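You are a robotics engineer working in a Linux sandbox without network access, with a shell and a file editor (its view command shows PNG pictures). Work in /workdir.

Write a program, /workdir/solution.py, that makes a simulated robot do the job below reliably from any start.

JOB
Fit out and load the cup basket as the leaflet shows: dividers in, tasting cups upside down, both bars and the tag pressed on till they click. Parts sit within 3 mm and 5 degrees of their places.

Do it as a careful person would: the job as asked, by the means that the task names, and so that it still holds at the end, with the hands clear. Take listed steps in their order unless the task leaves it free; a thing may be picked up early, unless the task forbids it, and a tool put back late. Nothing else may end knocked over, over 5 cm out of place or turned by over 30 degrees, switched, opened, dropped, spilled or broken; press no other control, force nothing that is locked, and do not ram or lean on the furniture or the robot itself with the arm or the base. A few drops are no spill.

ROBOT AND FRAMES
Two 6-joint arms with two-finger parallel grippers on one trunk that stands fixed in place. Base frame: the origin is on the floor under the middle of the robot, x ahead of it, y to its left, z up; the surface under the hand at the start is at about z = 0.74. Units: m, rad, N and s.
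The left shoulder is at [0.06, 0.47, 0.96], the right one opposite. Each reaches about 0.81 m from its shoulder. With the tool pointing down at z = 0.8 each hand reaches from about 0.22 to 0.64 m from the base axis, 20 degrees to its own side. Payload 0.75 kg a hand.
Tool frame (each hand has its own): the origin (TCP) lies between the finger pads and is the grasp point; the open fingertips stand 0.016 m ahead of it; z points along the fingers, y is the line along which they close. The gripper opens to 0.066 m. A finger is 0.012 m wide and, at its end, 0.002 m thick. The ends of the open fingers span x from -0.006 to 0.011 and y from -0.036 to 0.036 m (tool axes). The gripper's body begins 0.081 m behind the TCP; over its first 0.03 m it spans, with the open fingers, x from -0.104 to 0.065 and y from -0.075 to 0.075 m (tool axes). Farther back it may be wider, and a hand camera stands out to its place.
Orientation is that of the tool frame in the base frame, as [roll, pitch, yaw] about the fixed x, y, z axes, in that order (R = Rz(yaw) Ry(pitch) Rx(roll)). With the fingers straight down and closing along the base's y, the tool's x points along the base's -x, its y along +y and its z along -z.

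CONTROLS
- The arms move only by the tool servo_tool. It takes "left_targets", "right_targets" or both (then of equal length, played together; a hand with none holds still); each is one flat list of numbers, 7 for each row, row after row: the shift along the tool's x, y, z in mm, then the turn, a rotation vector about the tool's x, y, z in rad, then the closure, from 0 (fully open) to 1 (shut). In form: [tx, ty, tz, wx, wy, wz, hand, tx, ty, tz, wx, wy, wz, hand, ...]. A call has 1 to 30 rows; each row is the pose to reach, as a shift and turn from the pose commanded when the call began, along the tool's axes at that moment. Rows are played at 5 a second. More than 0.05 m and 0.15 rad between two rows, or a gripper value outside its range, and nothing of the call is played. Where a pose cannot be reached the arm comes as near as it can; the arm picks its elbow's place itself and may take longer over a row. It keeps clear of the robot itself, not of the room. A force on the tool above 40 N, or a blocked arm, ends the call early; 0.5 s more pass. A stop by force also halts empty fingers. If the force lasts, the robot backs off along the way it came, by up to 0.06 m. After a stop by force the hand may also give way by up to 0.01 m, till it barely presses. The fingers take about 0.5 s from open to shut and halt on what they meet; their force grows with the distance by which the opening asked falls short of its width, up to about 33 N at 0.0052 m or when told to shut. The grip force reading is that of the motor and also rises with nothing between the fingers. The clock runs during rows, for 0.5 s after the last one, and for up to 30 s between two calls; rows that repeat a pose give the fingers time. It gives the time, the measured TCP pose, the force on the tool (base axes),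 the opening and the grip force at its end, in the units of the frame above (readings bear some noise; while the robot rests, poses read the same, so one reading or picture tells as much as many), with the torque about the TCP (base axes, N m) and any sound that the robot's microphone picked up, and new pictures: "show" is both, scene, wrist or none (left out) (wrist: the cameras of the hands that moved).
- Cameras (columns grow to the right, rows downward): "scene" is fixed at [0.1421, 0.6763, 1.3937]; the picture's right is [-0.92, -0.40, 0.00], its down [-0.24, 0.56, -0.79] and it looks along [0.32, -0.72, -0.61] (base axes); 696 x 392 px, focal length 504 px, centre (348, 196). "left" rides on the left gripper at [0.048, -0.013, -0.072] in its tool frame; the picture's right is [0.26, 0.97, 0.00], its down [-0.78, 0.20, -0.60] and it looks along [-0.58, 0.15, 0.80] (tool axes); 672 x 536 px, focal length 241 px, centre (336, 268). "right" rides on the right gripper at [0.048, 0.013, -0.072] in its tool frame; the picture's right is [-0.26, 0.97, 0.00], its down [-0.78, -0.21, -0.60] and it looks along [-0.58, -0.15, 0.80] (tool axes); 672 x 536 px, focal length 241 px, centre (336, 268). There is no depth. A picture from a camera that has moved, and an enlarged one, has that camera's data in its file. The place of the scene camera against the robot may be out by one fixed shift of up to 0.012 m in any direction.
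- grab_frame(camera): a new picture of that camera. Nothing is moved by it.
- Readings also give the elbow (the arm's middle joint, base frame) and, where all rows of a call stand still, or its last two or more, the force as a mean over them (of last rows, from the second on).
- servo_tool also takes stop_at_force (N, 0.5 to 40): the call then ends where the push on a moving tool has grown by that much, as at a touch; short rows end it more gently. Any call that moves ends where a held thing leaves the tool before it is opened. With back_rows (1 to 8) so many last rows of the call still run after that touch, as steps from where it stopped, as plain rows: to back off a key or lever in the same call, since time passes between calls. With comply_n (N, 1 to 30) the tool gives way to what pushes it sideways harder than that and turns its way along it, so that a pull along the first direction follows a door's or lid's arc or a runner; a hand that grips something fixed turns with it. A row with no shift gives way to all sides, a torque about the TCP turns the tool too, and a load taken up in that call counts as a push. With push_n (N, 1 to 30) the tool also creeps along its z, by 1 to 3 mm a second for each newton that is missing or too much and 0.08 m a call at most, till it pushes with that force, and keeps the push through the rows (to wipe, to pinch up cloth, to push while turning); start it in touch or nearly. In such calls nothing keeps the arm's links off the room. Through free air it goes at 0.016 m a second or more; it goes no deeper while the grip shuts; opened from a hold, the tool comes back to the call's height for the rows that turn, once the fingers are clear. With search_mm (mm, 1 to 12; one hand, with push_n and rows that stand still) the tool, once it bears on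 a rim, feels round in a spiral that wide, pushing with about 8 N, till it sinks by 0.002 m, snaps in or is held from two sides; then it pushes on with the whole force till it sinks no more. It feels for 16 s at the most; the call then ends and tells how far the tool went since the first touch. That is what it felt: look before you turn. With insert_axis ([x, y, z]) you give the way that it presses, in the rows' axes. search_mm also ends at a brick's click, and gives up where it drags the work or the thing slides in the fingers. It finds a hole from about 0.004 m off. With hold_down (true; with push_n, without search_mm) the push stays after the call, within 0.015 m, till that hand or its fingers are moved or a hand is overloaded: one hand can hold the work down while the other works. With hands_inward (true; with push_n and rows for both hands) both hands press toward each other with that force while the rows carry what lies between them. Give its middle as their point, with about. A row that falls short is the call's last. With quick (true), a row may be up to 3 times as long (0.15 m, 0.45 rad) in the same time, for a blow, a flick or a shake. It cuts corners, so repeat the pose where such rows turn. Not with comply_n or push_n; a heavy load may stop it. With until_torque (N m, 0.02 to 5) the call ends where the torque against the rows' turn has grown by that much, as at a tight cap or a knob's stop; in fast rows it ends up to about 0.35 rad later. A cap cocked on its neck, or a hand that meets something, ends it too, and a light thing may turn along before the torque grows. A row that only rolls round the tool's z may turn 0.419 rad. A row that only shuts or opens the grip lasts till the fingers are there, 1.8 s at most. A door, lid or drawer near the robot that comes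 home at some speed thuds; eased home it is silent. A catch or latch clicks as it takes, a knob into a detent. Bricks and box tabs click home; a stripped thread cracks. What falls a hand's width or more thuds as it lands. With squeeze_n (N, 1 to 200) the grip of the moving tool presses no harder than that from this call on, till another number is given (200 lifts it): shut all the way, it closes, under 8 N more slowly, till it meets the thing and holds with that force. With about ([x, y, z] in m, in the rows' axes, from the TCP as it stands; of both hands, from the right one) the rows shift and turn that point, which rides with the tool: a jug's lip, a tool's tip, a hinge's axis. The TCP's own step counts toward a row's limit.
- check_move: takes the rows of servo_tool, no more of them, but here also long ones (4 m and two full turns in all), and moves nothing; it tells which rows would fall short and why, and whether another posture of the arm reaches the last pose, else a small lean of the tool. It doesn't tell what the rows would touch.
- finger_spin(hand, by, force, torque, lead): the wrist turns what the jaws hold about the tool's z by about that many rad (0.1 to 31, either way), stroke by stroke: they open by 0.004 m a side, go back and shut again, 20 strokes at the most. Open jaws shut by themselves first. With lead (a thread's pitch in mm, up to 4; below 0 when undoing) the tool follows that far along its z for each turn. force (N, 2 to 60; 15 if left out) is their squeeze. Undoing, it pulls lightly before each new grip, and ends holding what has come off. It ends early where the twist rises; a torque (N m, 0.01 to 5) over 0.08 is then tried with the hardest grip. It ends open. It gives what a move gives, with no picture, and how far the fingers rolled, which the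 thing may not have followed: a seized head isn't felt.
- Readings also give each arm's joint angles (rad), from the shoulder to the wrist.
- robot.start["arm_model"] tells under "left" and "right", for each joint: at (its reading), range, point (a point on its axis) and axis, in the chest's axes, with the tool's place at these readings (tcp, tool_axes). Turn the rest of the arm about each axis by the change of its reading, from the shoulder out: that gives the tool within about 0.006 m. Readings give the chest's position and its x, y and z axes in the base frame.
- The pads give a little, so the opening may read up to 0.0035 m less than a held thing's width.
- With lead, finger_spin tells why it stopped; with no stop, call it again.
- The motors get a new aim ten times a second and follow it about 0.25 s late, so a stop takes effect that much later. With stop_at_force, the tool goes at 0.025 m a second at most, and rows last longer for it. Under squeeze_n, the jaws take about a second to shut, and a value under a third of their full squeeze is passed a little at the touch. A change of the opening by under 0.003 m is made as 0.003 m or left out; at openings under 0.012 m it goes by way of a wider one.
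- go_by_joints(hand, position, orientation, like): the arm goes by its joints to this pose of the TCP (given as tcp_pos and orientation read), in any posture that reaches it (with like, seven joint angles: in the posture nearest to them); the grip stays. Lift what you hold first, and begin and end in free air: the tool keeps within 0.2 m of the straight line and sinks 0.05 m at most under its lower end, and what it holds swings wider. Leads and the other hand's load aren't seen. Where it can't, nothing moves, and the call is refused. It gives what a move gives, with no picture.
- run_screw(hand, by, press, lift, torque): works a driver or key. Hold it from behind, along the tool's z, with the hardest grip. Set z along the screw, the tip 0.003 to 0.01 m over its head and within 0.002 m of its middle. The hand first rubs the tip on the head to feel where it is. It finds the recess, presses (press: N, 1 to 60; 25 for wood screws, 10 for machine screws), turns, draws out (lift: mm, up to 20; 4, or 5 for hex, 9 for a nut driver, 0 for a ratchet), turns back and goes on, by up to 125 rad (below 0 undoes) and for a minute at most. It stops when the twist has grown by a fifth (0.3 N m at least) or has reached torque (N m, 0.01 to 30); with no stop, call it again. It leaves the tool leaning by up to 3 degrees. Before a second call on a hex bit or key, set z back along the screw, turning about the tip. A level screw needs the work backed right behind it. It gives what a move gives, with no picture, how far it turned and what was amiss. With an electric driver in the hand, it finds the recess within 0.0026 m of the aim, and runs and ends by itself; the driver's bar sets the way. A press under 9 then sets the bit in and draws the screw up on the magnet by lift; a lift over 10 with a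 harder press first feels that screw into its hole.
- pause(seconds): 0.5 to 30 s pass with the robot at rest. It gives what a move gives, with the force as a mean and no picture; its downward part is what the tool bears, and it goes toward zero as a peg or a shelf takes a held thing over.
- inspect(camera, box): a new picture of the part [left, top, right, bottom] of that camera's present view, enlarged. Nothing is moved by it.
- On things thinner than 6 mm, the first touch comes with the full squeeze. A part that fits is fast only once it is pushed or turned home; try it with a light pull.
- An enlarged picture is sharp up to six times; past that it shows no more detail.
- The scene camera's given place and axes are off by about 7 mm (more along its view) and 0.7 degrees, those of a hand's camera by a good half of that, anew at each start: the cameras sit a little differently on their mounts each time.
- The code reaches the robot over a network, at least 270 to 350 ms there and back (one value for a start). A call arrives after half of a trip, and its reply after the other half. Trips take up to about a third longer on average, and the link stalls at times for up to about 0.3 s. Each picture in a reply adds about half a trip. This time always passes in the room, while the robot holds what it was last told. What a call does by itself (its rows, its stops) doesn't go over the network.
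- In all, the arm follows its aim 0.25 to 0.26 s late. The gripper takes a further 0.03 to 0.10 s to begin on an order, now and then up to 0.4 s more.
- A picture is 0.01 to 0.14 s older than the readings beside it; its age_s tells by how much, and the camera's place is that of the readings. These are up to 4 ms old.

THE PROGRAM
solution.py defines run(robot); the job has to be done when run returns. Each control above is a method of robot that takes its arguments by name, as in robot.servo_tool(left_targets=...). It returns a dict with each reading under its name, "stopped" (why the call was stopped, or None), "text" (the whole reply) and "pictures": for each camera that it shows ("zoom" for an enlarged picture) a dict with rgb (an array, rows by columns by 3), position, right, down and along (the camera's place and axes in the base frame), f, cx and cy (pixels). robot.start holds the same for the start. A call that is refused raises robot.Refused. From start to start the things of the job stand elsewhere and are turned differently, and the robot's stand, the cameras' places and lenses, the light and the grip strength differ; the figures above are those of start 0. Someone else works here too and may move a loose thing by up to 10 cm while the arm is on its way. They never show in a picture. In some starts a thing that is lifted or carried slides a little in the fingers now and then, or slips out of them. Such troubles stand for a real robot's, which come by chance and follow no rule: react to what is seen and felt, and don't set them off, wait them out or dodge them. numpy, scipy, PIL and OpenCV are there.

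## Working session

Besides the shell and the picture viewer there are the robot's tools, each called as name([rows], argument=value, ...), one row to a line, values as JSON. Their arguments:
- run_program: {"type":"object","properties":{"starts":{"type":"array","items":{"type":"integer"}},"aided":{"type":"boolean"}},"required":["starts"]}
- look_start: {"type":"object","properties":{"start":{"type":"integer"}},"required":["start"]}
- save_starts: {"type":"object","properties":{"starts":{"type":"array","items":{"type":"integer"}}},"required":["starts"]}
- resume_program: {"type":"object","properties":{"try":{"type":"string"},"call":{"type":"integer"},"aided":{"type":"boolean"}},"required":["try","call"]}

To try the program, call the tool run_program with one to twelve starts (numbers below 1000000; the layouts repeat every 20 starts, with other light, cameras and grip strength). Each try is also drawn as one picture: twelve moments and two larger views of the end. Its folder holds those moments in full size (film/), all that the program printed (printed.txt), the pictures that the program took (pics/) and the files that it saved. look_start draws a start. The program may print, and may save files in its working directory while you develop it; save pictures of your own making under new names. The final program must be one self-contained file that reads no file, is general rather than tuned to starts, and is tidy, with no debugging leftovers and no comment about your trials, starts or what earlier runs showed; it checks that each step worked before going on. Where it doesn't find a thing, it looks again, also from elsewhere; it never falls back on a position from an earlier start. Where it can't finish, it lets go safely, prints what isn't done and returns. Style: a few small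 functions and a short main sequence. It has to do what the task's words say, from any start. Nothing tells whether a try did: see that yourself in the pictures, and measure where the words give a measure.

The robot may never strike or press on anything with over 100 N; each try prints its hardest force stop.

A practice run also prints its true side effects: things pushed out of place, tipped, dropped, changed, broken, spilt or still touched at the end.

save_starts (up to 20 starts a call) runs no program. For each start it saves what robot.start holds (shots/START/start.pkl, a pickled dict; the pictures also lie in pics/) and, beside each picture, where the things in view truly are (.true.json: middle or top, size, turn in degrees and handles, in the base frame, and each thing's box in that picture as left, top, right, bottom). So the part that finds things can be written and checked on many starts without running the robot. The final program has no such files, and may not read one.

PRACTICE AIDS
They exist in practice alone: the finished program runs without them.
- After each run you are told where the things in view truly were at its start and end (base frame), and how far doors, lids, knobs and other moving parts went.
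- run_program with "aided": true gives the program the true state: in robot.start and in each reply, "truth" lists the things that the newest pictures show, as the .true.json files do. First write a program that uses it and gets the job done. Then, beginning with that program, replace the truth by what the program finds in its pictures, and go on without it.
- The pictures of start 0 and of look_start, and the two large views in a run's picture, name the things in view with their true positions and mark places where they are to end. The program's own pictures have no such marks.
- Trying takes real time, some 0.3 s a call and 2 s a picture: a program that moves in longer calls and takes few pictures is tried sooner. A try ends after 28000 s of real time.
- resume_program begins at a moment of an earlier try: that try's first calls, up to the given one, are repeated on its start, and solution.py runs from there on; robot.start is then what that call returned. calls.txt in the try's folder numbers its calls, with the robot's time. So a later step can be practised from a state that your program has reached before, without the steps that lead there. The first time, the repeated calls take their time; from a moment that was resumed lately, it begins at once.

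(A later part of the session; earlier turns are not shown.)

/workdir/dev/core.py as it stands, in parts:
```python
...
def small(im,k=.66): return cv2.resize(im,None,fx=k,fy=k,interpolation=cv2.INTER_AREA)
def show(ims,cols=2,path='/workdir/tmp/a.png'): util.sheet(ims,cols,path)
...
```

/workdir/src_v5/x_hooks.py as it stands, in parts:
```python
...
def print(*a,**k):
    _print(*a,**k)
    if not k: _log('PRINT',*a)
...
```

```bash
cd /workdir; for s in 9 10 12 15 1 3 7 16; do echo == $s; grep -E "DROP|PRINT|fallen True|put_down|take .* up \[[^]]*[^1]\.?[0-9]* *\] |stop: st" runs/039_start$s/trace.txt | grep -v "test drop" | uniq -f1 | cut -c1-150 | awk '!/within reach/ || !n++' ; done
```

```text
== 9
[44] take long divider [321.  110.3] left up [0. 0. 1.] tilt 16 g -12 w 4 cost 2.3 gap 2.7
[68] take short divider [354.4 116.4] left up [0. 0. 1.] tilt 10 g -19 w 4 cost 1.2 gap 3.1
[98] take short divider [287.7 103.7] left up [0. 0. 1.] tilt 16 g -30 w 4 cost 3.5 gap 2.9
[130] take cup [ 567.8 -105.2] right up [0. 0. 1.] tilt 42 g -7 w 50 cost 7.8 gap 48.3
[131] DROP CUP [ 542.4 -110.4   74.2] 20
[160] take cup [ 422.  -145.9] right up [0. 0. 1.] tilt 42 g -7 w 50 cost 8.0 gap 49.0
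[188] take cup [ 349.7 -145.3] left up [0. 0. 1.] tilt 32 g -4 w 50 cost 4.4 gap 50.0
[189] DROP CUP [397.5 -93.1  66.6] 0
[218] take cup [507.2 -76.9] right up [ 1.  -0.  -0.1] tilt 69 g 14 w 51 cost 5.6 gap 50.2
[226] put_down [507.  -93.2 770.3]
[232] take cup [508.1 -93.4] right up [-0.   1.  -0.1] tilt 42 g 12 w 51 cost 6.4 gap 49.8
[240] put_down [383.4 -16.2 741.8]
[248] take cup [383.9 -13.1] left up [0. 0. 1.] tilt 22 g -2 w 50 cost 1.8 gap 49.6
[277] take cup [397.3 -92.1] left up [0. 0. 1.] tilt 27 g -3 w 50 cost 2.7 gap 49.8
[304] take cup [608.9 257.5] left up [0. 0. 1.] tilt 22 g -2 w 50 cost 2.9 gap 49.5
[305] DROP CUP [567.2 256.4  63.8] 0
[335] take cup [566.7 256.9] left up [0. 0. 1.] tilt 22 g -2 w 50 cost 3.0 gap 49.8
[361] take cup [480.2 249.7] left up [0. 0. 1.] tilt 10 g 1 w 50 cost 2.5 gap 48.5
[385] take cup [385.3 287.9] left up [0. 0. 1.] tilt 10 g 1 w 50 cost 1.5 gap 48.6
[410] take bar [ 546.4 -282.6] right up [0. 0. 1.] tilt 16 g -86 w 18 cost 8.7 gap 16.8
[411] DROP BAR [ 540.8 -186.    64.6] 0
[443] take bar [ 538.9 -186.5] right up [0. 0. 1.] tilt 22 g -74 w 18 cost 8.6 gap 16.8
[472] take bar [553.5 365.4] left up [0. 0. 1.] tilt 16 g -36 w 18 cost 6.4 gap 16.8
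[506] take tag [317.4 390.3] left up [0. 0. 1.] tilt 0 g 4 w 15 cost 0.6 gap 13.8
[512] put_down [401.2 179.  741.8]
[519] take tag [401.3 177.9] left up [0. 0. 1.] tilt 10 g 0 w 32 cost 0.5 gap 30.8
[520] DROP TAG [403.3 128.8  58.7] 20
[546] fallen True [ 1. -0.  0.]
[546] take tag [383.9 191.5] left up [ 1. -0.  0.] tilt 32 g 0 w 32 cost 8.2 gap 66.0
[552] take tag [384.4 191.1] left up [ 1. -0.  0.] tilt 90 g 0 w 32 cost 4.7 gap 30.8
[561] put_down [545.2 240.3 749.3]
[568] take tag [545.1 237.2] left up [1. 0. 0.] tilt 42 g 0 w 32 cost 5.5 gap 30.8
[575] put_down [497.4 272.8 741.8]
[581] take tag [500.1 274.2] left up [0. 0. 1.] tilt 10 g 0 w 32 cost 0.8 gap 30.8
[609] PRINT Done.
[609] PRINT cpu 137
== 10
[44] take long divider [444.5  53.2] left up [0. 0. 1.] tilt 10 g 1 w 4 cost 0.6 gap 3.1
[58] take basket [616.4  25.4] left up [0. 0. 1.] tilt 32 g 64 w 4 cost 5.0 gap 3.6
[83] take long divider [401.9  53.1] left up [0. 0. 1.] tilt 22 g -68 w 4 cost 7.8 gap 3.1
[115] take short divider [437.3  51.1] left up [0. 0. 1.] tilt 27 g -33 w 4 cost 3.3 gap 3.1
[141] take short divider [368.3  53. ] right up [0. 0. 1.] tilt 37 g -35 w 4 cost 7.0 gap 3.1
[166] take cup [ 681.8 -177.9] right up [0. 0. 1.] tilt 42 g -7 w 50 cost 11.9 gap 48.1
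[167] DROP CUP [ 617.9 -191.    69. ] 30
[196] take cup [ 572.  -218.3] right up [0. 0. 1.] tilt 42 g -7 w 50 cost 12.1 gap 48.4
[222] take cup [ 552.  -148.4] right up [0. 0. 1.] tilt 32 g -4 w 50 cost 5.3 gap 49.4
[248] take cup [ 419.1 -153.6] right up [0. 0. 1.] tilt 37 g -5 w 50 cost 5.1 gap 49.1
[249] DROP CUP [ 418.4 -135.5   35.5] 20
[278] take cup [ 385.6 -150.7] right up [0. 0. 1.] tilt 37 g -5 w 50 cost 5.2 gap 48.8
[306] take cup [652.6 222.3] left up [0. 0. 1.] tilt 37 g -5 w 50 cost 7.2 gap 49.7
[344] take cup [569.2 236.8] left up [0. 0. 1.] tilt 37 g -5 w 50 cost 7.0 gap 48.8
[370] take cup [431.3 231.8] left up [0. 0. 1.] tilt 16 g -0 w 50 cost 2.8 gap 49.3
[371] DROP CUP [450.6 205.9  55.9] 0
[401] take cup [450.6 205.5] left up [0. 0. 1.] tilt 16 g -0 w 50 cost 2.9 gap 49.3
[429] take bar [ 594.5 -299.5] right up [0. 0. 1.] tilt 10 g 1 w 18 cost 0.4 gap 16.9
[434] put_down [ 571.9 -224.6  741.9]
[440] take bar [ 565.7 -224.5] right up [0. 0. 1.] tilt 42 g -43 w 18 cost 8.0 gap 16.9
[473] take bar [560.8 328.3] left up [0. 0. 1.] tilt 10 g 1 w 18 cost 0.4 gap 16.9
[480] put_down [569.1 236.9 741.9]
[486] take bar [569.3 236.8] left up [0. 0. 1.] tilt 37 g -91 w 18 cost 13.0 gap 16.9
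[523] take tag [373.8 153.4] left up [0. 0. 1.] tilt 22 g 0 w 32 cost 2.6 gap 30.8
[553] PRINT Done.
[553] PRINT cpu 111
== 12
[44] take long divider [342.2  23.6] left up [0. 0. 1.] tilt 16 g -66 w 4 cost 3.5 gap 3.0
[67] take short divider [374.7  25.9] left up [0. 0. 1.] tilt 16 g -30 w 4 cost 2.1 gap 3.0
[93] take short divider [306.3  23. ] right up [0. 0. 1.] tilt 27 g -33 w 4 cost 3.4 gap 3.0
[118] take cup [ 546.  -168.7] right up [0. 0. 1.] tilt 32 g -4 w 50 cost 6.0 gap 48.1
[145] take cup [ 469.5 -173.8] right up [0. 0. 1.] tilt 10 g 1 w 50 cost 1.7 gap 50.0
[146] DROP CUP [ 450.1 -182.5   58.6] 30
[175] take cup [ 412.2 -204.9] right up [0. 0. 1.] tilt 10 g 1 w 50 cost 1.7 gap 50.0
[211] take cup [ 350.5 -160.3] right up [0. 0. 1.] tilt 27 g -3 w 50 cost 2.6 gap 49.6
[212] DROP CUP [395.6 -95.1  75.6] 0
[241] take cup [397.6 -96.5] right up [0. 0. 1.] tilt 27 g -3 w 50 cost 2.5 gap 48.8
[269] take cup [557.  209.9] left up [0. 0. 1.] tilt 32 g -4 w 50 cost 4.5 gap 48.5
[270] DROP CUP [535.7 213.7  79.9] 20
[300] take cup [468.9 193.4] left up [0. 0. 1.] tilt 32 g -4 w 50 cost 4.7 gap 48.8
[333] take cup [517.  234.5] left up [ 1.  -0.  -0.1] tilt 90 g 14 w 51 cost 4.5 gap 50.3
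[343] put_down [512.1 170.4 769.6]
[345] fallen True [-1.   0.  -0.1]
[345] take cup [509.3 170.9] left up [-1.   0.  -0.1] tilt 42 g 12 w 51 cost 6.3 gap 65.5
[352] take cup [509.7 168.9] left up [-1.   0.  -0.1] tilt 42 g 12 w 51 cost 6.4 gap 48.8
[359] put_down [470.  194.5 741.1]
[365] take cup [472.1 193.9] left up [0. 0. 1.] tilt 16 g -0 w 50 cost 4.5 gap 50.0
[366] DROP CUP [502.4 160.8 107.2] -20
[398] take cup [350.2 182.2] left up [0. 0. 1.] tilt 16 g -0 w 50 cost 4.4 gap 50.0
[426] PRINT Trouble: no cup within reach is found
[670] PRINT Not done: cup, bar, bar, tag
[670] PRINT cpu 246
== 15
[44] take long divider [414.9  31.1] left up [0. 0. 1.] tilt 10 g 1 w 4 cost 0.5 gap 2.8
[54] take basket [615.7  64.5] left up [0. 0. 1.] tilt 22 g 62 w 4 cost 3.7 gap 3.6
[78] take long divider [383.6  31.8] left up [0. 0. 1.] tilt 16 g -66 w 4 cost 3.5 gap 2.8
[102] take short divider [416.4  34.5] left up [0. 0. 1.] tilt 16 g -20 w 4 cost 1.6 gap 2.8
[127] take short divider [349.3  23.7] left up [0. 0. 1.] tilt 27 g -33 w 4 cost 4.5 gap 3.2
[167] take cup [ 518.9 -209.8] right up [0. 0. 1.] tilt 42 g -7 w 50 cost 11.1 gap 48.4
[195] take cup [ 673.  -116.3] right up [0. 0. 1.] tilt 42 g -7 w 50 cost 8.0 gap 48.4
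[196] DROP CUP [ 636.  -126.    85.4] 20
[225] take cup [ 577.4 -109.2] right up [0. 0. 1.] tilt 32 g -4 w 50 cost 5.3 gap 49.2
[257] take cup [659.9 246.3] left up [0. 0. 1.] tilt 27 g -3 w 50 cost 2.0 gap 49.8
[294] take cup [527.7 254.3] left up [0. 0. 1.] tilt 27 g -3 w 50 cost 4.2 gap 49.0
[295] DROP CUP [514.  250.5  73.6] 20
[325] take cup [440.6 227.9] left up [0. 0. 1.] tilt 27 g -3 w 50 cost 4.5 gap 49.8
[362] take cup [493.8 261.2] left up [ 1.  -0.  -0.1] tilt 90 g 14 w 51 cost 4.5 gap 49.6
[369] put_down [526.9 221.9 768.2]
[375] take cup [525.5 223.5] left up [-0.   1.  -0.1] tilt 42 g 12 w 51 cost 6.3 gap 48.8
[384] put_down [444.9 229.7 739.8]
[390] take cup [448.1 229.3] left up [0. 0. 1.] tilt 16 g -0 w 50 cost 4.6 gap 48.4
[413] PRINT Trouble: no cup within reach is found
[689] PRINT Not done: cup, bar, bar, tag
[689] PRINT cpu 214
== 1
[44] take long divider [378.4  99. ] left up [0. 0. 1.] tilt 10 g 1 w 4 cost 0.5 gap 2.7
[54] take basket [566.6 116.4] left up [0. 0. 1.] tilt 10 g 59 w 4 cost 2.8 gap 3.8
[78] take long divider [351.2  99.4] left up [0. 0. 1.] tilt 16 g -12 w 4 cost 1.7 gap 2.7
[107] take short divider [385.4 103.8] left up [0. 0. 1.] tilt 10 g -19 w 4 cost 1.3 gap 2.7
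[131] take short divider [318.1  91.3] left up [0. 0. 1.] tilt 22 g -22 w 4 cost 2.5 gap 3.2
[161] take cup [662.4 -98.7] right up [0. 0. 1.] tilt 42 g -7 w 50 cost 11.1 gap 48.9
[188] take cup [522.  -78.5] right up [0. 0. 1.] tilt 27 g -3 w 50 cost 5.3 gap 65.9
[188] PRINT Trouble: the cup is no longer where it was
[212] take cup [ 539.  -145.5] right up [0. 0. 1.] tilt 32 g -4 w 50 cost 5.2 gap 49.6
[213] DROP CUP [ 501.8 -116.5   52.3] 20
[242] take cup [ 485.  -132.3] right up [ 1.  -0.  -0.1] tilt 69 g 14 w 51 cost 7.3 gap 49.3
[252] put_down [418.   -7.  768.4]
[260] take cup [416.4  -8.6] left up [ 0.   1.  -0.1] tilt 42 g 12 w 51 cost 6.4 gap 48.9
[272] put_down [387.  -7. 740.]
[279] take cup [387.9  -8.6] left up [0. 0. 1.] tilt 22 g -2 w 50 cost 1.6 gap 50.0
[309] take cup [ 396.3 -112.9] left up [0. 0. 1.] tilt 32 g -4 w 50 cost 4.6 gap 49.6
[335] take cup [635.7 328.3] left up [0. 0. 1.] tilt 22 g -2 w 50 cost 2.6 gap 50.2
[336] DROP CUP [635.7 325.1  67.4] -20
[367] take cup [674.3 330.3] left up [-1.  -0.  -0.1] tilt 125 g -14 w 54 cost 9.7 gap 51.9
[378] put_down [410.8 245.4 768.4]
[386] take cup [407.3 245.8] left up [ 0.3 -1.  -0.1] tilt 48 g -8 w 51 cost 6.7 gap 48.9
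[396] put_down [636.1 327.1 740. ]
[403] take cup [639.6 324.6] left up [0. 0. 1.] tilt 22 g -2 w 50 cost 2.6 gap 50.0
[431] take cup [529.9 332.8] left up [0. 0. 1.] tilt 10 g 1 w 50 cost 2.4 gap 50.0
[432] DROP CUP [552.3 276.5  41.2] -20
[463] take cup [555.4 274.8] left up [0. 0. 1.] tilt 10 g 1 w 50 cost 2.4 gap 48.5
[493] take cup [398.8 347.2] left up [0. 0. 1.] tilt 10 g 1 w 50 cost 1.5 gap 48.3
[522] take bar [686.2 154.3] left up [0. 0. 1.] tilt 32 g -91 w 18 cost 16.6 gap 0.0
[522] PRINT Trouble: the bar is not gripped
[548] take bar [695.7 152.7] left up [0. 0. 1.] tilt 32 g -91 w 18 cost 24.3 gap 18.5
[556] put_down [483.1 231.8 740. ]
[562] take bar [486.7 230.5] left up [0. 0. 1.] tilt 16 g -36 w 18 cost 2.8 gap 16.8
[593] take bar [613.4 422.1] left up [0. 0. 1.] tilt 22 g -38 w 18 cost 4.8 gap 16.8
[594] DROP BAR [596.7 416.3  25.8] 0
[624] take bar [598.6 418.9] left up [0. 0. 1.] tilt 22 g -38 w 18 cost 4.8 gap 16.8
[654] take tag [313.  249.1] left up [0. 0. 1.] tilt 10 g 0 w 32 cost 0.9 gap 30.9
[682] PRINT Done.
[682] PRINT cpu 147
== 3
[44] take long divider [307.3 219.8] left up [0. 0. 1.] tilt 10 g 1 w 4 cost 0.8 gap 2.8
[70] take short divider [341.6 220.1] left up [0. 0. 1.] tilt 10 g -19 w 4 cost 1.3 gap 3.1
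[99] take short divider [274.6 219.7] left up [0. 0. 1.] tilt 10 g -19 w 4 cost 1.3 gap 3.1
[130] take cup [518.8 -32.2] left up [0. 0. 1.] tilt 37 g -5 w 50 cost 5.4 gap 48.4
[160] take cup [411.9 -17.1] left up [0. 0. 1.] tilt 16 g -0 w 50 cost 1.1 gap 49.0
[185] take cup [314.8  14.3] left up [0. 0. 1.] tilt 10 g 1 w 50 cost 0.7 gap 48.9
[186] DROP CUP [366.2  43.3  26.2] -20
[216] take cup [380.7  19.2] left up [0. 0. 1.] tilt 10 g 1 w 50 cost 0.7 gap 49.3
[244] take cup [547.3 344.6] left up [0. 0. 1.] tilt 10 g 1 w 50 cost 1.3 gap 49.8
[271] take cup [452.8 373.6] left up [0. 0. 1.] tilt 10 g 1 w 50 cost 1.4 gap 49.1
[272] DROP CUP [491.9 341.7 105.4] -20
[302] take cup [543.6 340.6] left up [-1.  -0.  -0.1] tilt 90 g -14 w 51 cost 6.3 gap 49.6
[310] put_down [547.8 315.1 769.1]
[318] take cup [547.7 318.2] left up [-0.  -1.  -0.1] tilt 42 g 12 w 51 cost 6.1 gap 49.0
[319] stop: stopped in row 5 (left hand): the held thing left the tool; the comman  [-1.4, 1.2, 3.9]
[321] put_down [453.6 361.7 740.7]
[321] PRINT Trouble: stopped in row 5 (left hand): the held thing left the tool; the commanded pose is now the measured one
[349] take cup [521.8 314.7] left up [ 1.   0.  -0.1] tilt 48 g 13 w 51 cost 6.6 gap 49.0
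[357] put_down [452.6 375.1 740.7]
[363] take cup [454.8 375. ] left up [0. 0. 1.] tilt 10 g 1 w 50 cost 1.4 gap 48.4
[392] take cup [360.2 377.2] left up [0. 0. 1.] tilt 10 g 1 w 50 cost 1.5 gap 50.0
[418] take bar [ 418.6 -117.6] left up [0. 0. 1.] tilt 42 g -43 w 18 cost 9.6 gap 16.9
[419] DROP BAR [436.8 -59.   26.9] 0
[451] take bar [435.8 -54.6] left up [0. 0. 1.] tilt 16 g -36 w 18 cost 2.7 gap 16.9
[481] take bar [564.2 463.8] left up [0. 0. 1.] tilt 10 g -35 w 18 cost 1.8 gap 16.9
[511] take tag [413.3 453.2] left up [0. 0. 1.] tilt 10 g 0 w 32 cost 0.4 gap 30.8
[541] PRINT Done.
[541] PRINT cpu 113
== 7
[43] take long divider [340.9 -23.5] right up [0. 0. 1.] tilt 16 g -66 w 4 cost 3.4 gap 2.7
[71] take short divider [374.4 -28.2] left up [0. 0. 1.] tilt 32 g -34 w 4 cost 4.2 gap 3.1
[105] take short divider [306.6 -20.3] right up [0. 0. 1.] tilt 16 g -20 w 4 cost 1.7 gap 3.1
[131] take cup [ 646.3 -207.7] right up [0. 0. 1.] tilt 27 g -3 w 50 cost 5.0 gap 49.1
[161] take cup [ 464.1 -212.7] right up [0. 0. 1.] tilt 10 g 1 w 50 cost 1.3 gap 49.1
[162] DROP CUP [ 463.8 -212.4   91.6] 0
[191] take cup [ 463.7 -212.8] right up [0. 0. 1.] tilt 10 g 1 w 50 cost 1.3 gap 49.0
[221] take cup [ 311.1 -214.1] right up [0. 0. 1.] tilt 16 g -0 w 50 cost 1.6 gap 48.7
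[222] DROP CUP [ 362.1 -163.5   49.9] 20
[254] take cup [ 338.5 -204. ] right up [ 1.  -0.  -0.1] tilt 48 g 13 w 51 cost 13.0 gap 49.2
[265] put_down [ 387.7 -213.4  740.7]
[271] take cup [ 387.5 -214.7] right up [0. 0. 1.] tilt 16 g -0 w 50 cost 1.5 gap 48.4
[303] take cup [572.3 184.2] left up [0. 0. 1.] tilt 42 g -7 w 50 cost 8.2 gap 49.0
[333] take cup [475.1 179.3] left up [0. 0. 1.] tilt 32 g -4 w 50 cost 6.5 gap 49.2
[363] take cup [388.  177.1] left up [0. 0. 1.] tilt 16 g -0 w 50 cost 2.8 gap 48.3
[392] take bar [ 568.7 -359.8] right up [0. 0. 1.] tilt 16 g -36 w 18 cost 2.3 gap 16.9
[435] take bar [522.3 262.6] left up [0. 0. 1.] tilt 10 g 1 w 18 cost 0.5 gap 16.9
[441] put_down [546.6 224.  740.7]
[447] take bar [545.8 223.9] left up [0. 0. 1.] tilt 42 g -43 w 18 cost 10.0 gap 16.9
[488] take tag [300.8 129.1] right up [0. 0. 1.] tilt 27 g 0 w 32 cost 3.0 gap 30.8
[489] DROP TAG [344.4  51.2  45.5] 30
[514] fallen True [-1. -0.  0.]
[514] take tag [279.  103.8] right up [-1. -0.  0.] tilt 22 g 0 w 32 cost 3.1 gap 66.0
[522] take tag [278.4 103.4] left up [-1. -0.  0.] tilt 48 g 0 w 32 cost 9.6 gap 30.8
[529] put_down [363.7  76.7 740.7]
[537] take tag [364.6  76.1] right up [0. 0. 1.] tilt 22 g 0 w 32 cost 2.2 gap 30.8
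[566] PRINT Done.
[566] PRINT cpu 100
== 16
[44] take long divider [321.2 153. ] left up [0. 0. 1.] tilt 10 g 1 w 4 cost 0.7 gap 2.6
[69] take short divider [355.3 153.7] left up [0. 0. 1.] tilt 10 g -19 w 4 cost 1.3 gap 3.0
[112] take short divider [285.9 152.8] left up [0. 0. 1.] tilt 10 g -19 w 4 cost 1.5 gap 2.6
[136] take cup [ 593.5 -100.1] right up [0. 0. 1.] tilt 42 g -7 w 50 cost 12.1 gap 48.2
[166] take cup [457. -62.] left up [0. 0. 1.] tilt 32 g -4 w 50 cost 4.3 gap 48.2
[167] DROP CUP [458.9 -64.   56.8] 0
[197] take cup [459.7 -63. ] left up [0. 0. 1.] tilt 32 g -4 w 50 cost 4.6 gap 48.5
[224] take cup [313.8 -53.1] left up [0. 0. 1.] tilt 10 g 1 w 50 cost 0.8 gap 49.2
[251] take cup [564.4 316.4] left up [0. 0. 1.] tilt 16 g -0 w 50 cost 1.9 gap 49.8
[278] take cup [471.4 310.5] left up [0. 0. 1.] tilt 10 g 1 w 50 cost 1.6 gap 48.8
[308] take cup [343.7 312.5] left up [0. 0. 1.] tilt 10 g 1 w 50 cost 1.5 gap 48.5
[309] DROP CUP [409.8 266.4  68. ] -20
[339] take cup [425.5 345.8] left up [-1.   0.  -0.1] tilt 48 g -8 w 51 cost 8.5 gap 50.2
[347] put_down [563.9 315.1 740.5]
[353] take cup [565.7 315.6] left up [0. 0. 1.] tilt 10 g 1 w 50 cost 1.5 gap 49.5
[382] take bar [ 475. -210.] right up [0. 0. 1.] tilt 42 g -43 w 18 cost 9.7 gap 16.8
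[383] stop: stopped in row 5 (right hand): the held thing left the tool; the comma  [-1.2, -0.9, 0.0]
[385] PRINT Trouble: stopped in row 5 (right hand): the held thing left the tool; the commanded pose is now the measured one
[414] take bar [ 476.3 -208.2] right up [0. 0. 1.] tilt 42 g -43 w 18 cost 9.7 gap 16.8
[446] take bar [384.8 387.8] left up [0. 0. 1.] tilt 25 g -41 w 18 cost 8.2 gap 17.8
[453] put_down [389.3 379.8 740.5]
[459] take bar [389.9 379.3] left up [0. 0. 1.] tilt 16 g -36 w 18 cost 2.9 gap 16.8
[460] stop: stopped in row 14 (left hand): the held thing left the tool; the comma  [-0.3, 0.5, -0.8]
[462] PRINT Trouble: stopped in row 14 (left hand): the held thing left the tool; the commanded pose is now the measured one
[489] take bar [426.6 333. ] left up [0. 0. 1.] tilt 16 g -36 w 18 cost 2.8 gap 16.8
[518] take tag [307.4 449.5] left up [0. 0. 1.] tilt 0 g 4 w 15 cost 0.5 gap 13.9
[528] put_down [342.8 312.1 740.5]
[534] take tag [344.4 310.3] left up [0. 0. 1.] tilt 10 g 0 w 32 cost 0.6 gap 30.7
[535] DROP TAG [345.2 282.4  30.1] 30
[561] take tag [386.5 272.6] left up [0. 0. 1.] tilt 10 g 0 w 32 cost 0.8 gap 66.0
[561] PRINT Trouble: the tag is no longer where it was
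[580] fallen True [-1. -0.  0.]
[580] take tag [373.9 281.6] left up [-1. -0.  0.] tilt 10 g 0 w 32 cost 0.8 gap 66.0
[586] take tag [373.9 281.3] left up [-1. -0.  0.] tilt 90 g 0 w 32 cost 4.6 gap 30.7
[596] put_down [325.6  58.2 748. ]
[603] take tag [323.7  56.6] left up [-1. -0.  0.] tilt 42 g 0 w 32 cost 5.7 gap 30.7
[611] put_down [315.8  48.4 740.5]
[616] stop: stopped in row 2 (left hand): the force on the tool passed its limit a  [-2.5, 1.5, 4.9]
[618] take tag [318.2  46.5] left up [0. 0. 1.] tilt 10 g 0 w 32 cost 0.8 gap 47.9
[618] PRINT Trouble: stopped in row 2 (left hand): the force on the tool passed its limit at 60 N (the readings are from after the stop); the commande
[641] take tag [317.9  46.6] left up [0. 0. 1.] tilt 10 g 0 w 32 cost 0.8 gap 30.7
[672] PRINT Done.
[672] PRINT cpu 122
```

```bash
cd /workdir; awk '$1>=611 && $1<=618' runs/039_start16/log.txt | cut -c1-130; grep -E "^\[61[0-8]\]" runs/039_start16/trace.txt | cut -c1-120;  awk '$1>=512 && $1<=524' runs/039_start1/log.txt | cut -c1-130; grep -E "^\[5(1[3-9]|2[0-2]|4[0-8])\]" runs/039_start1/trace.txt | cut -c1-160; python - <<'E'
import sys; sys.path.insert(0,'dev')
from core import *
fs=sorted(glob.glob('runs/039_start16/v61[2-6]*.jpg'))+sorted(glob.glob('runs/039_start1/v51[4-9]*.jpg'))+sorted(glob.glob('runs/039_start1/v54*.jpg')); print(fs)
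ims=[small(cv2.imread(f)[...,::-1],.6) for f in fs[:6]]
show(ims,3)
E
```

```text
611 servo_tool left [] rows 5 tcp [308.2  33.6 771.6] F [-0.2, 1.2, -1.2] gap 0.0657 0.1 stopped None 
612 servo_tool left [] rows 20 tcp [329.5  53.6 798.6] F [1.8, -2.7, -0.6] gap 0.0657 0.0 stopped None 
614 servo_tool left [] rows 8 tcp [328.9  46.5 757.2] F [-5.0, 9.3, 21.9] gap 0.0495 5.3 stopped None 
616 servo_tool left [] rows 11 tcp [328.6  46.7 757.2] F [-2.5, 1.5, 4.9] gap 0.0488 2.7 stopped stopped in row 2 (left hand): the
617 servo_tool left [] rows 6 tcp [326.5  50.3 816.8] F [-0.6, 0.1, -2.6] gap 0.0479 0.1 stopped None 
618 go_by_joints left [('hand', 'left'), ('position', [0.33057382303699445, 0.04481944020568974, 0.8302907418219405]), ('like', [0
[611] put_down [315.8  48.4 740.5]
[613] refind 96 96 [0.  2.6 0.  0.  0.  0.2]
[615] refind 86 86 [-0.4  0.4  0.   0.   0.   0. ]
[616] stop: stopped in row 2 (left hand): the force on the tool passed its limit a  [-2.5, 1.5, 4.9]
[618] take tag [318.2  46.5] left up [0. 0. 1.] tilt 10 g 0 w 32 cost 0.8 gap 47.9
[618] PRINT Trouble: stopped in row 2 (left hand): the force on the tool passed its limit at 60 N (the readings are from
512 servo_tool left [] rows 5 tcp [487.2 149.  882.9] F [-0.9, 1.3, -0.8] gap 0.0659 0.0 stopped None 
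515 servo_tool right [] rows 19 tcp [ 298.  -373.8 1032.4] F [-0.4, 0.0, -0.1] gap 0.0659 0.0 stopped None 
516 servo_tool left [] rows 30 tcp [671.4 253.4 858.9] F [-1.9, 0.2, 0.7] gap 0.0659 0.1 stopped None 
517 servo_tool left [] rows 4 tcp [671.9 252.5 839.1] F [-0.4, 0.6, 0.3] gap 0.0659 0.0 stopped None 
519 servo_tool left [] rows 9 tcp [682.2 238.1 782.2] F [3.2, -0.9, -0.5] gap 0.033 0.0 stopped None 
521 servo_tool left [('stop_at_force', 25)] rows 7 tcp [683.2 237.2 761.2] F [4.1, -1.7, -0.5] gap 0.033 0.1 stopped None 
522 servo_tool left [('squeeze_n', 200)] rows 5 tcp [684.2 237.2 765.8] F [-0.1, -0.7, -0.3] gap 0.0 25.4 stopped None 
523 servo_tool left [] rows 5 tcp [682.8 237.7 763.6] F [-0.4, -0.2, 0.1] gap 0.0101 0.1 stopped None 
524 servo_tool left [] rows 10 tcp [678.  247.1 832.3] F [5.0, -0.9, -0.5] gap 0.0101 0.0 stopped None 
[514] align 69 69 [ 0.1 -0.2  0.9 -0.3  0.3  0.1] [ 0.4  0.6 -0.4  0.8 -0.  -0. ]
[514]   miss [ 0.6 -0.2  0.3  0.6 -1.1  0.2] FREE CUP
[514] STEP 9 cpu 129
[518] refind 68 68 [-1.4  2.8  0.   0.   0.  -0.1]
[520] refind 100 100 [ 0.6 -0.2  0.   0.   0.   0.2]
[522] take bar [686.2 154.3] left up [0. 0. 1.] tilt 32 g -91 w 18 cost 16.6 gap 0.0
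[522] PRINT Trouble: the bar is not gripped
[541] survey B [523.   79.6 740. ] edge 295 RACK[352  98] BAR[696 150] BAR[612 421] TAG[313 249]
[541] STEP 9 cpu 134
[544] refind 100 100 [0.1 2.6 0.  0.  0.  0.3]
[546] refind 83 83 [-0.8  0.5  0.   0.   0.  -0.1]
[548] take bar [695.7 152.7] left up [0. 0. 1.] tilt 32 g -91 w 18 cost 24.3 gap 18.5
['runs/039_start16/v613_refind.jpg', 'runs/039_start16/v615_refind.jpg', 'runs/039_start1/v514_align.jpg', 'runs/039_start1/v518_refind.jpg', 'runs/039_start1/v544_refind.jpg', 'runs/039_start1/v546_refind.jpg']
```

View /workdir/tmp/a.png

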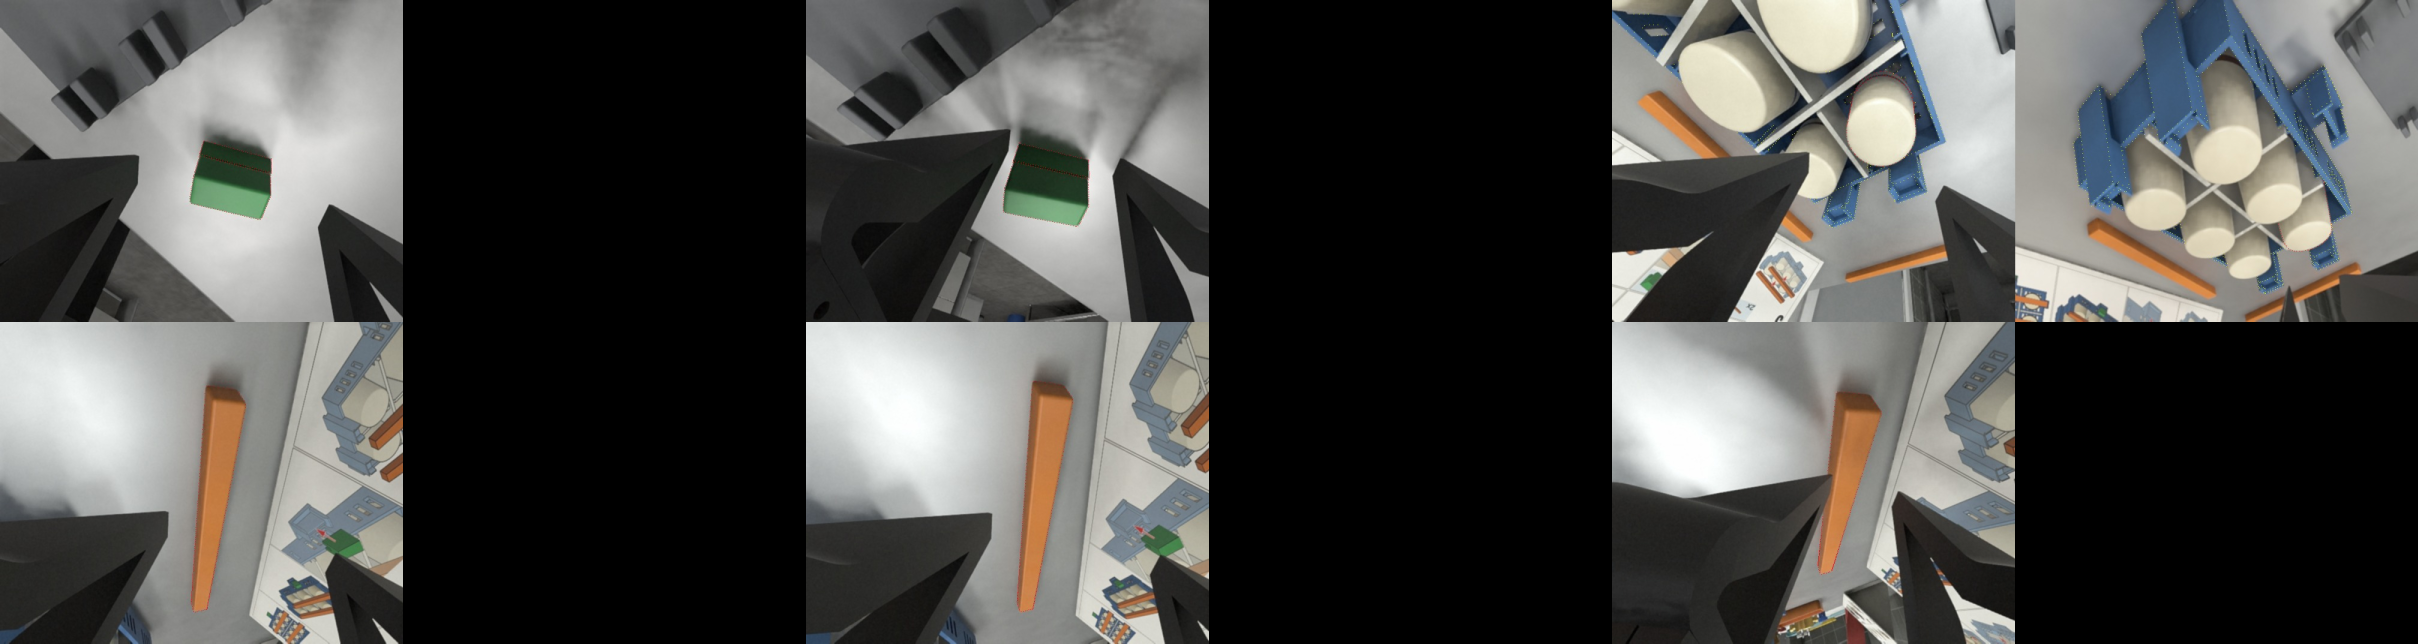

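```bash
cd /workdir && ls && cat dev/build.sh && cat dev/b.sh && cat dev/bs.sh && wc -l src/*.py
```

```text
dev
final_v5.py
pics
runs
shots
solution.py
src
src_v1
src_v2
src_v3
src_v4
src_v5
start0
tmp
#!/bin/sh
cd /workdir/src && cat "$@" > /workdir/solution.py && python3 -c "import ast;ast.parse(open('/workdir/solution.py').read())"
#!/bin/sh
/workdir/dev/build.sh p0_head.py p1_shapes.py p2_vision.py p3_arm.py p4_bench.py p5_job.py x_hooks.py
#!/bin/sh
/workdir/dev/build.sh p0_head.py p1_shapes.py p2_vision.py p3_arm.py p4_bench.py p5_job.py x_hooks.py x_stress.py
   61 src/p0_head.py
  158 src/p1_shapes.py
  220 src/p2_vision.py
  191 src/p3_arm.py
   58 src/p4_bench.py
  489 src/p5_job.py
   35 src/x_cal.py
  134 src/x_hooks.py
   21 src/x_met.py
   16 src/x_noise.py
   29 src/x_press.py
   20 src/x_reach.py
   22 src/x_stress.py
   35 src/x_survey.py
 1489 total
```

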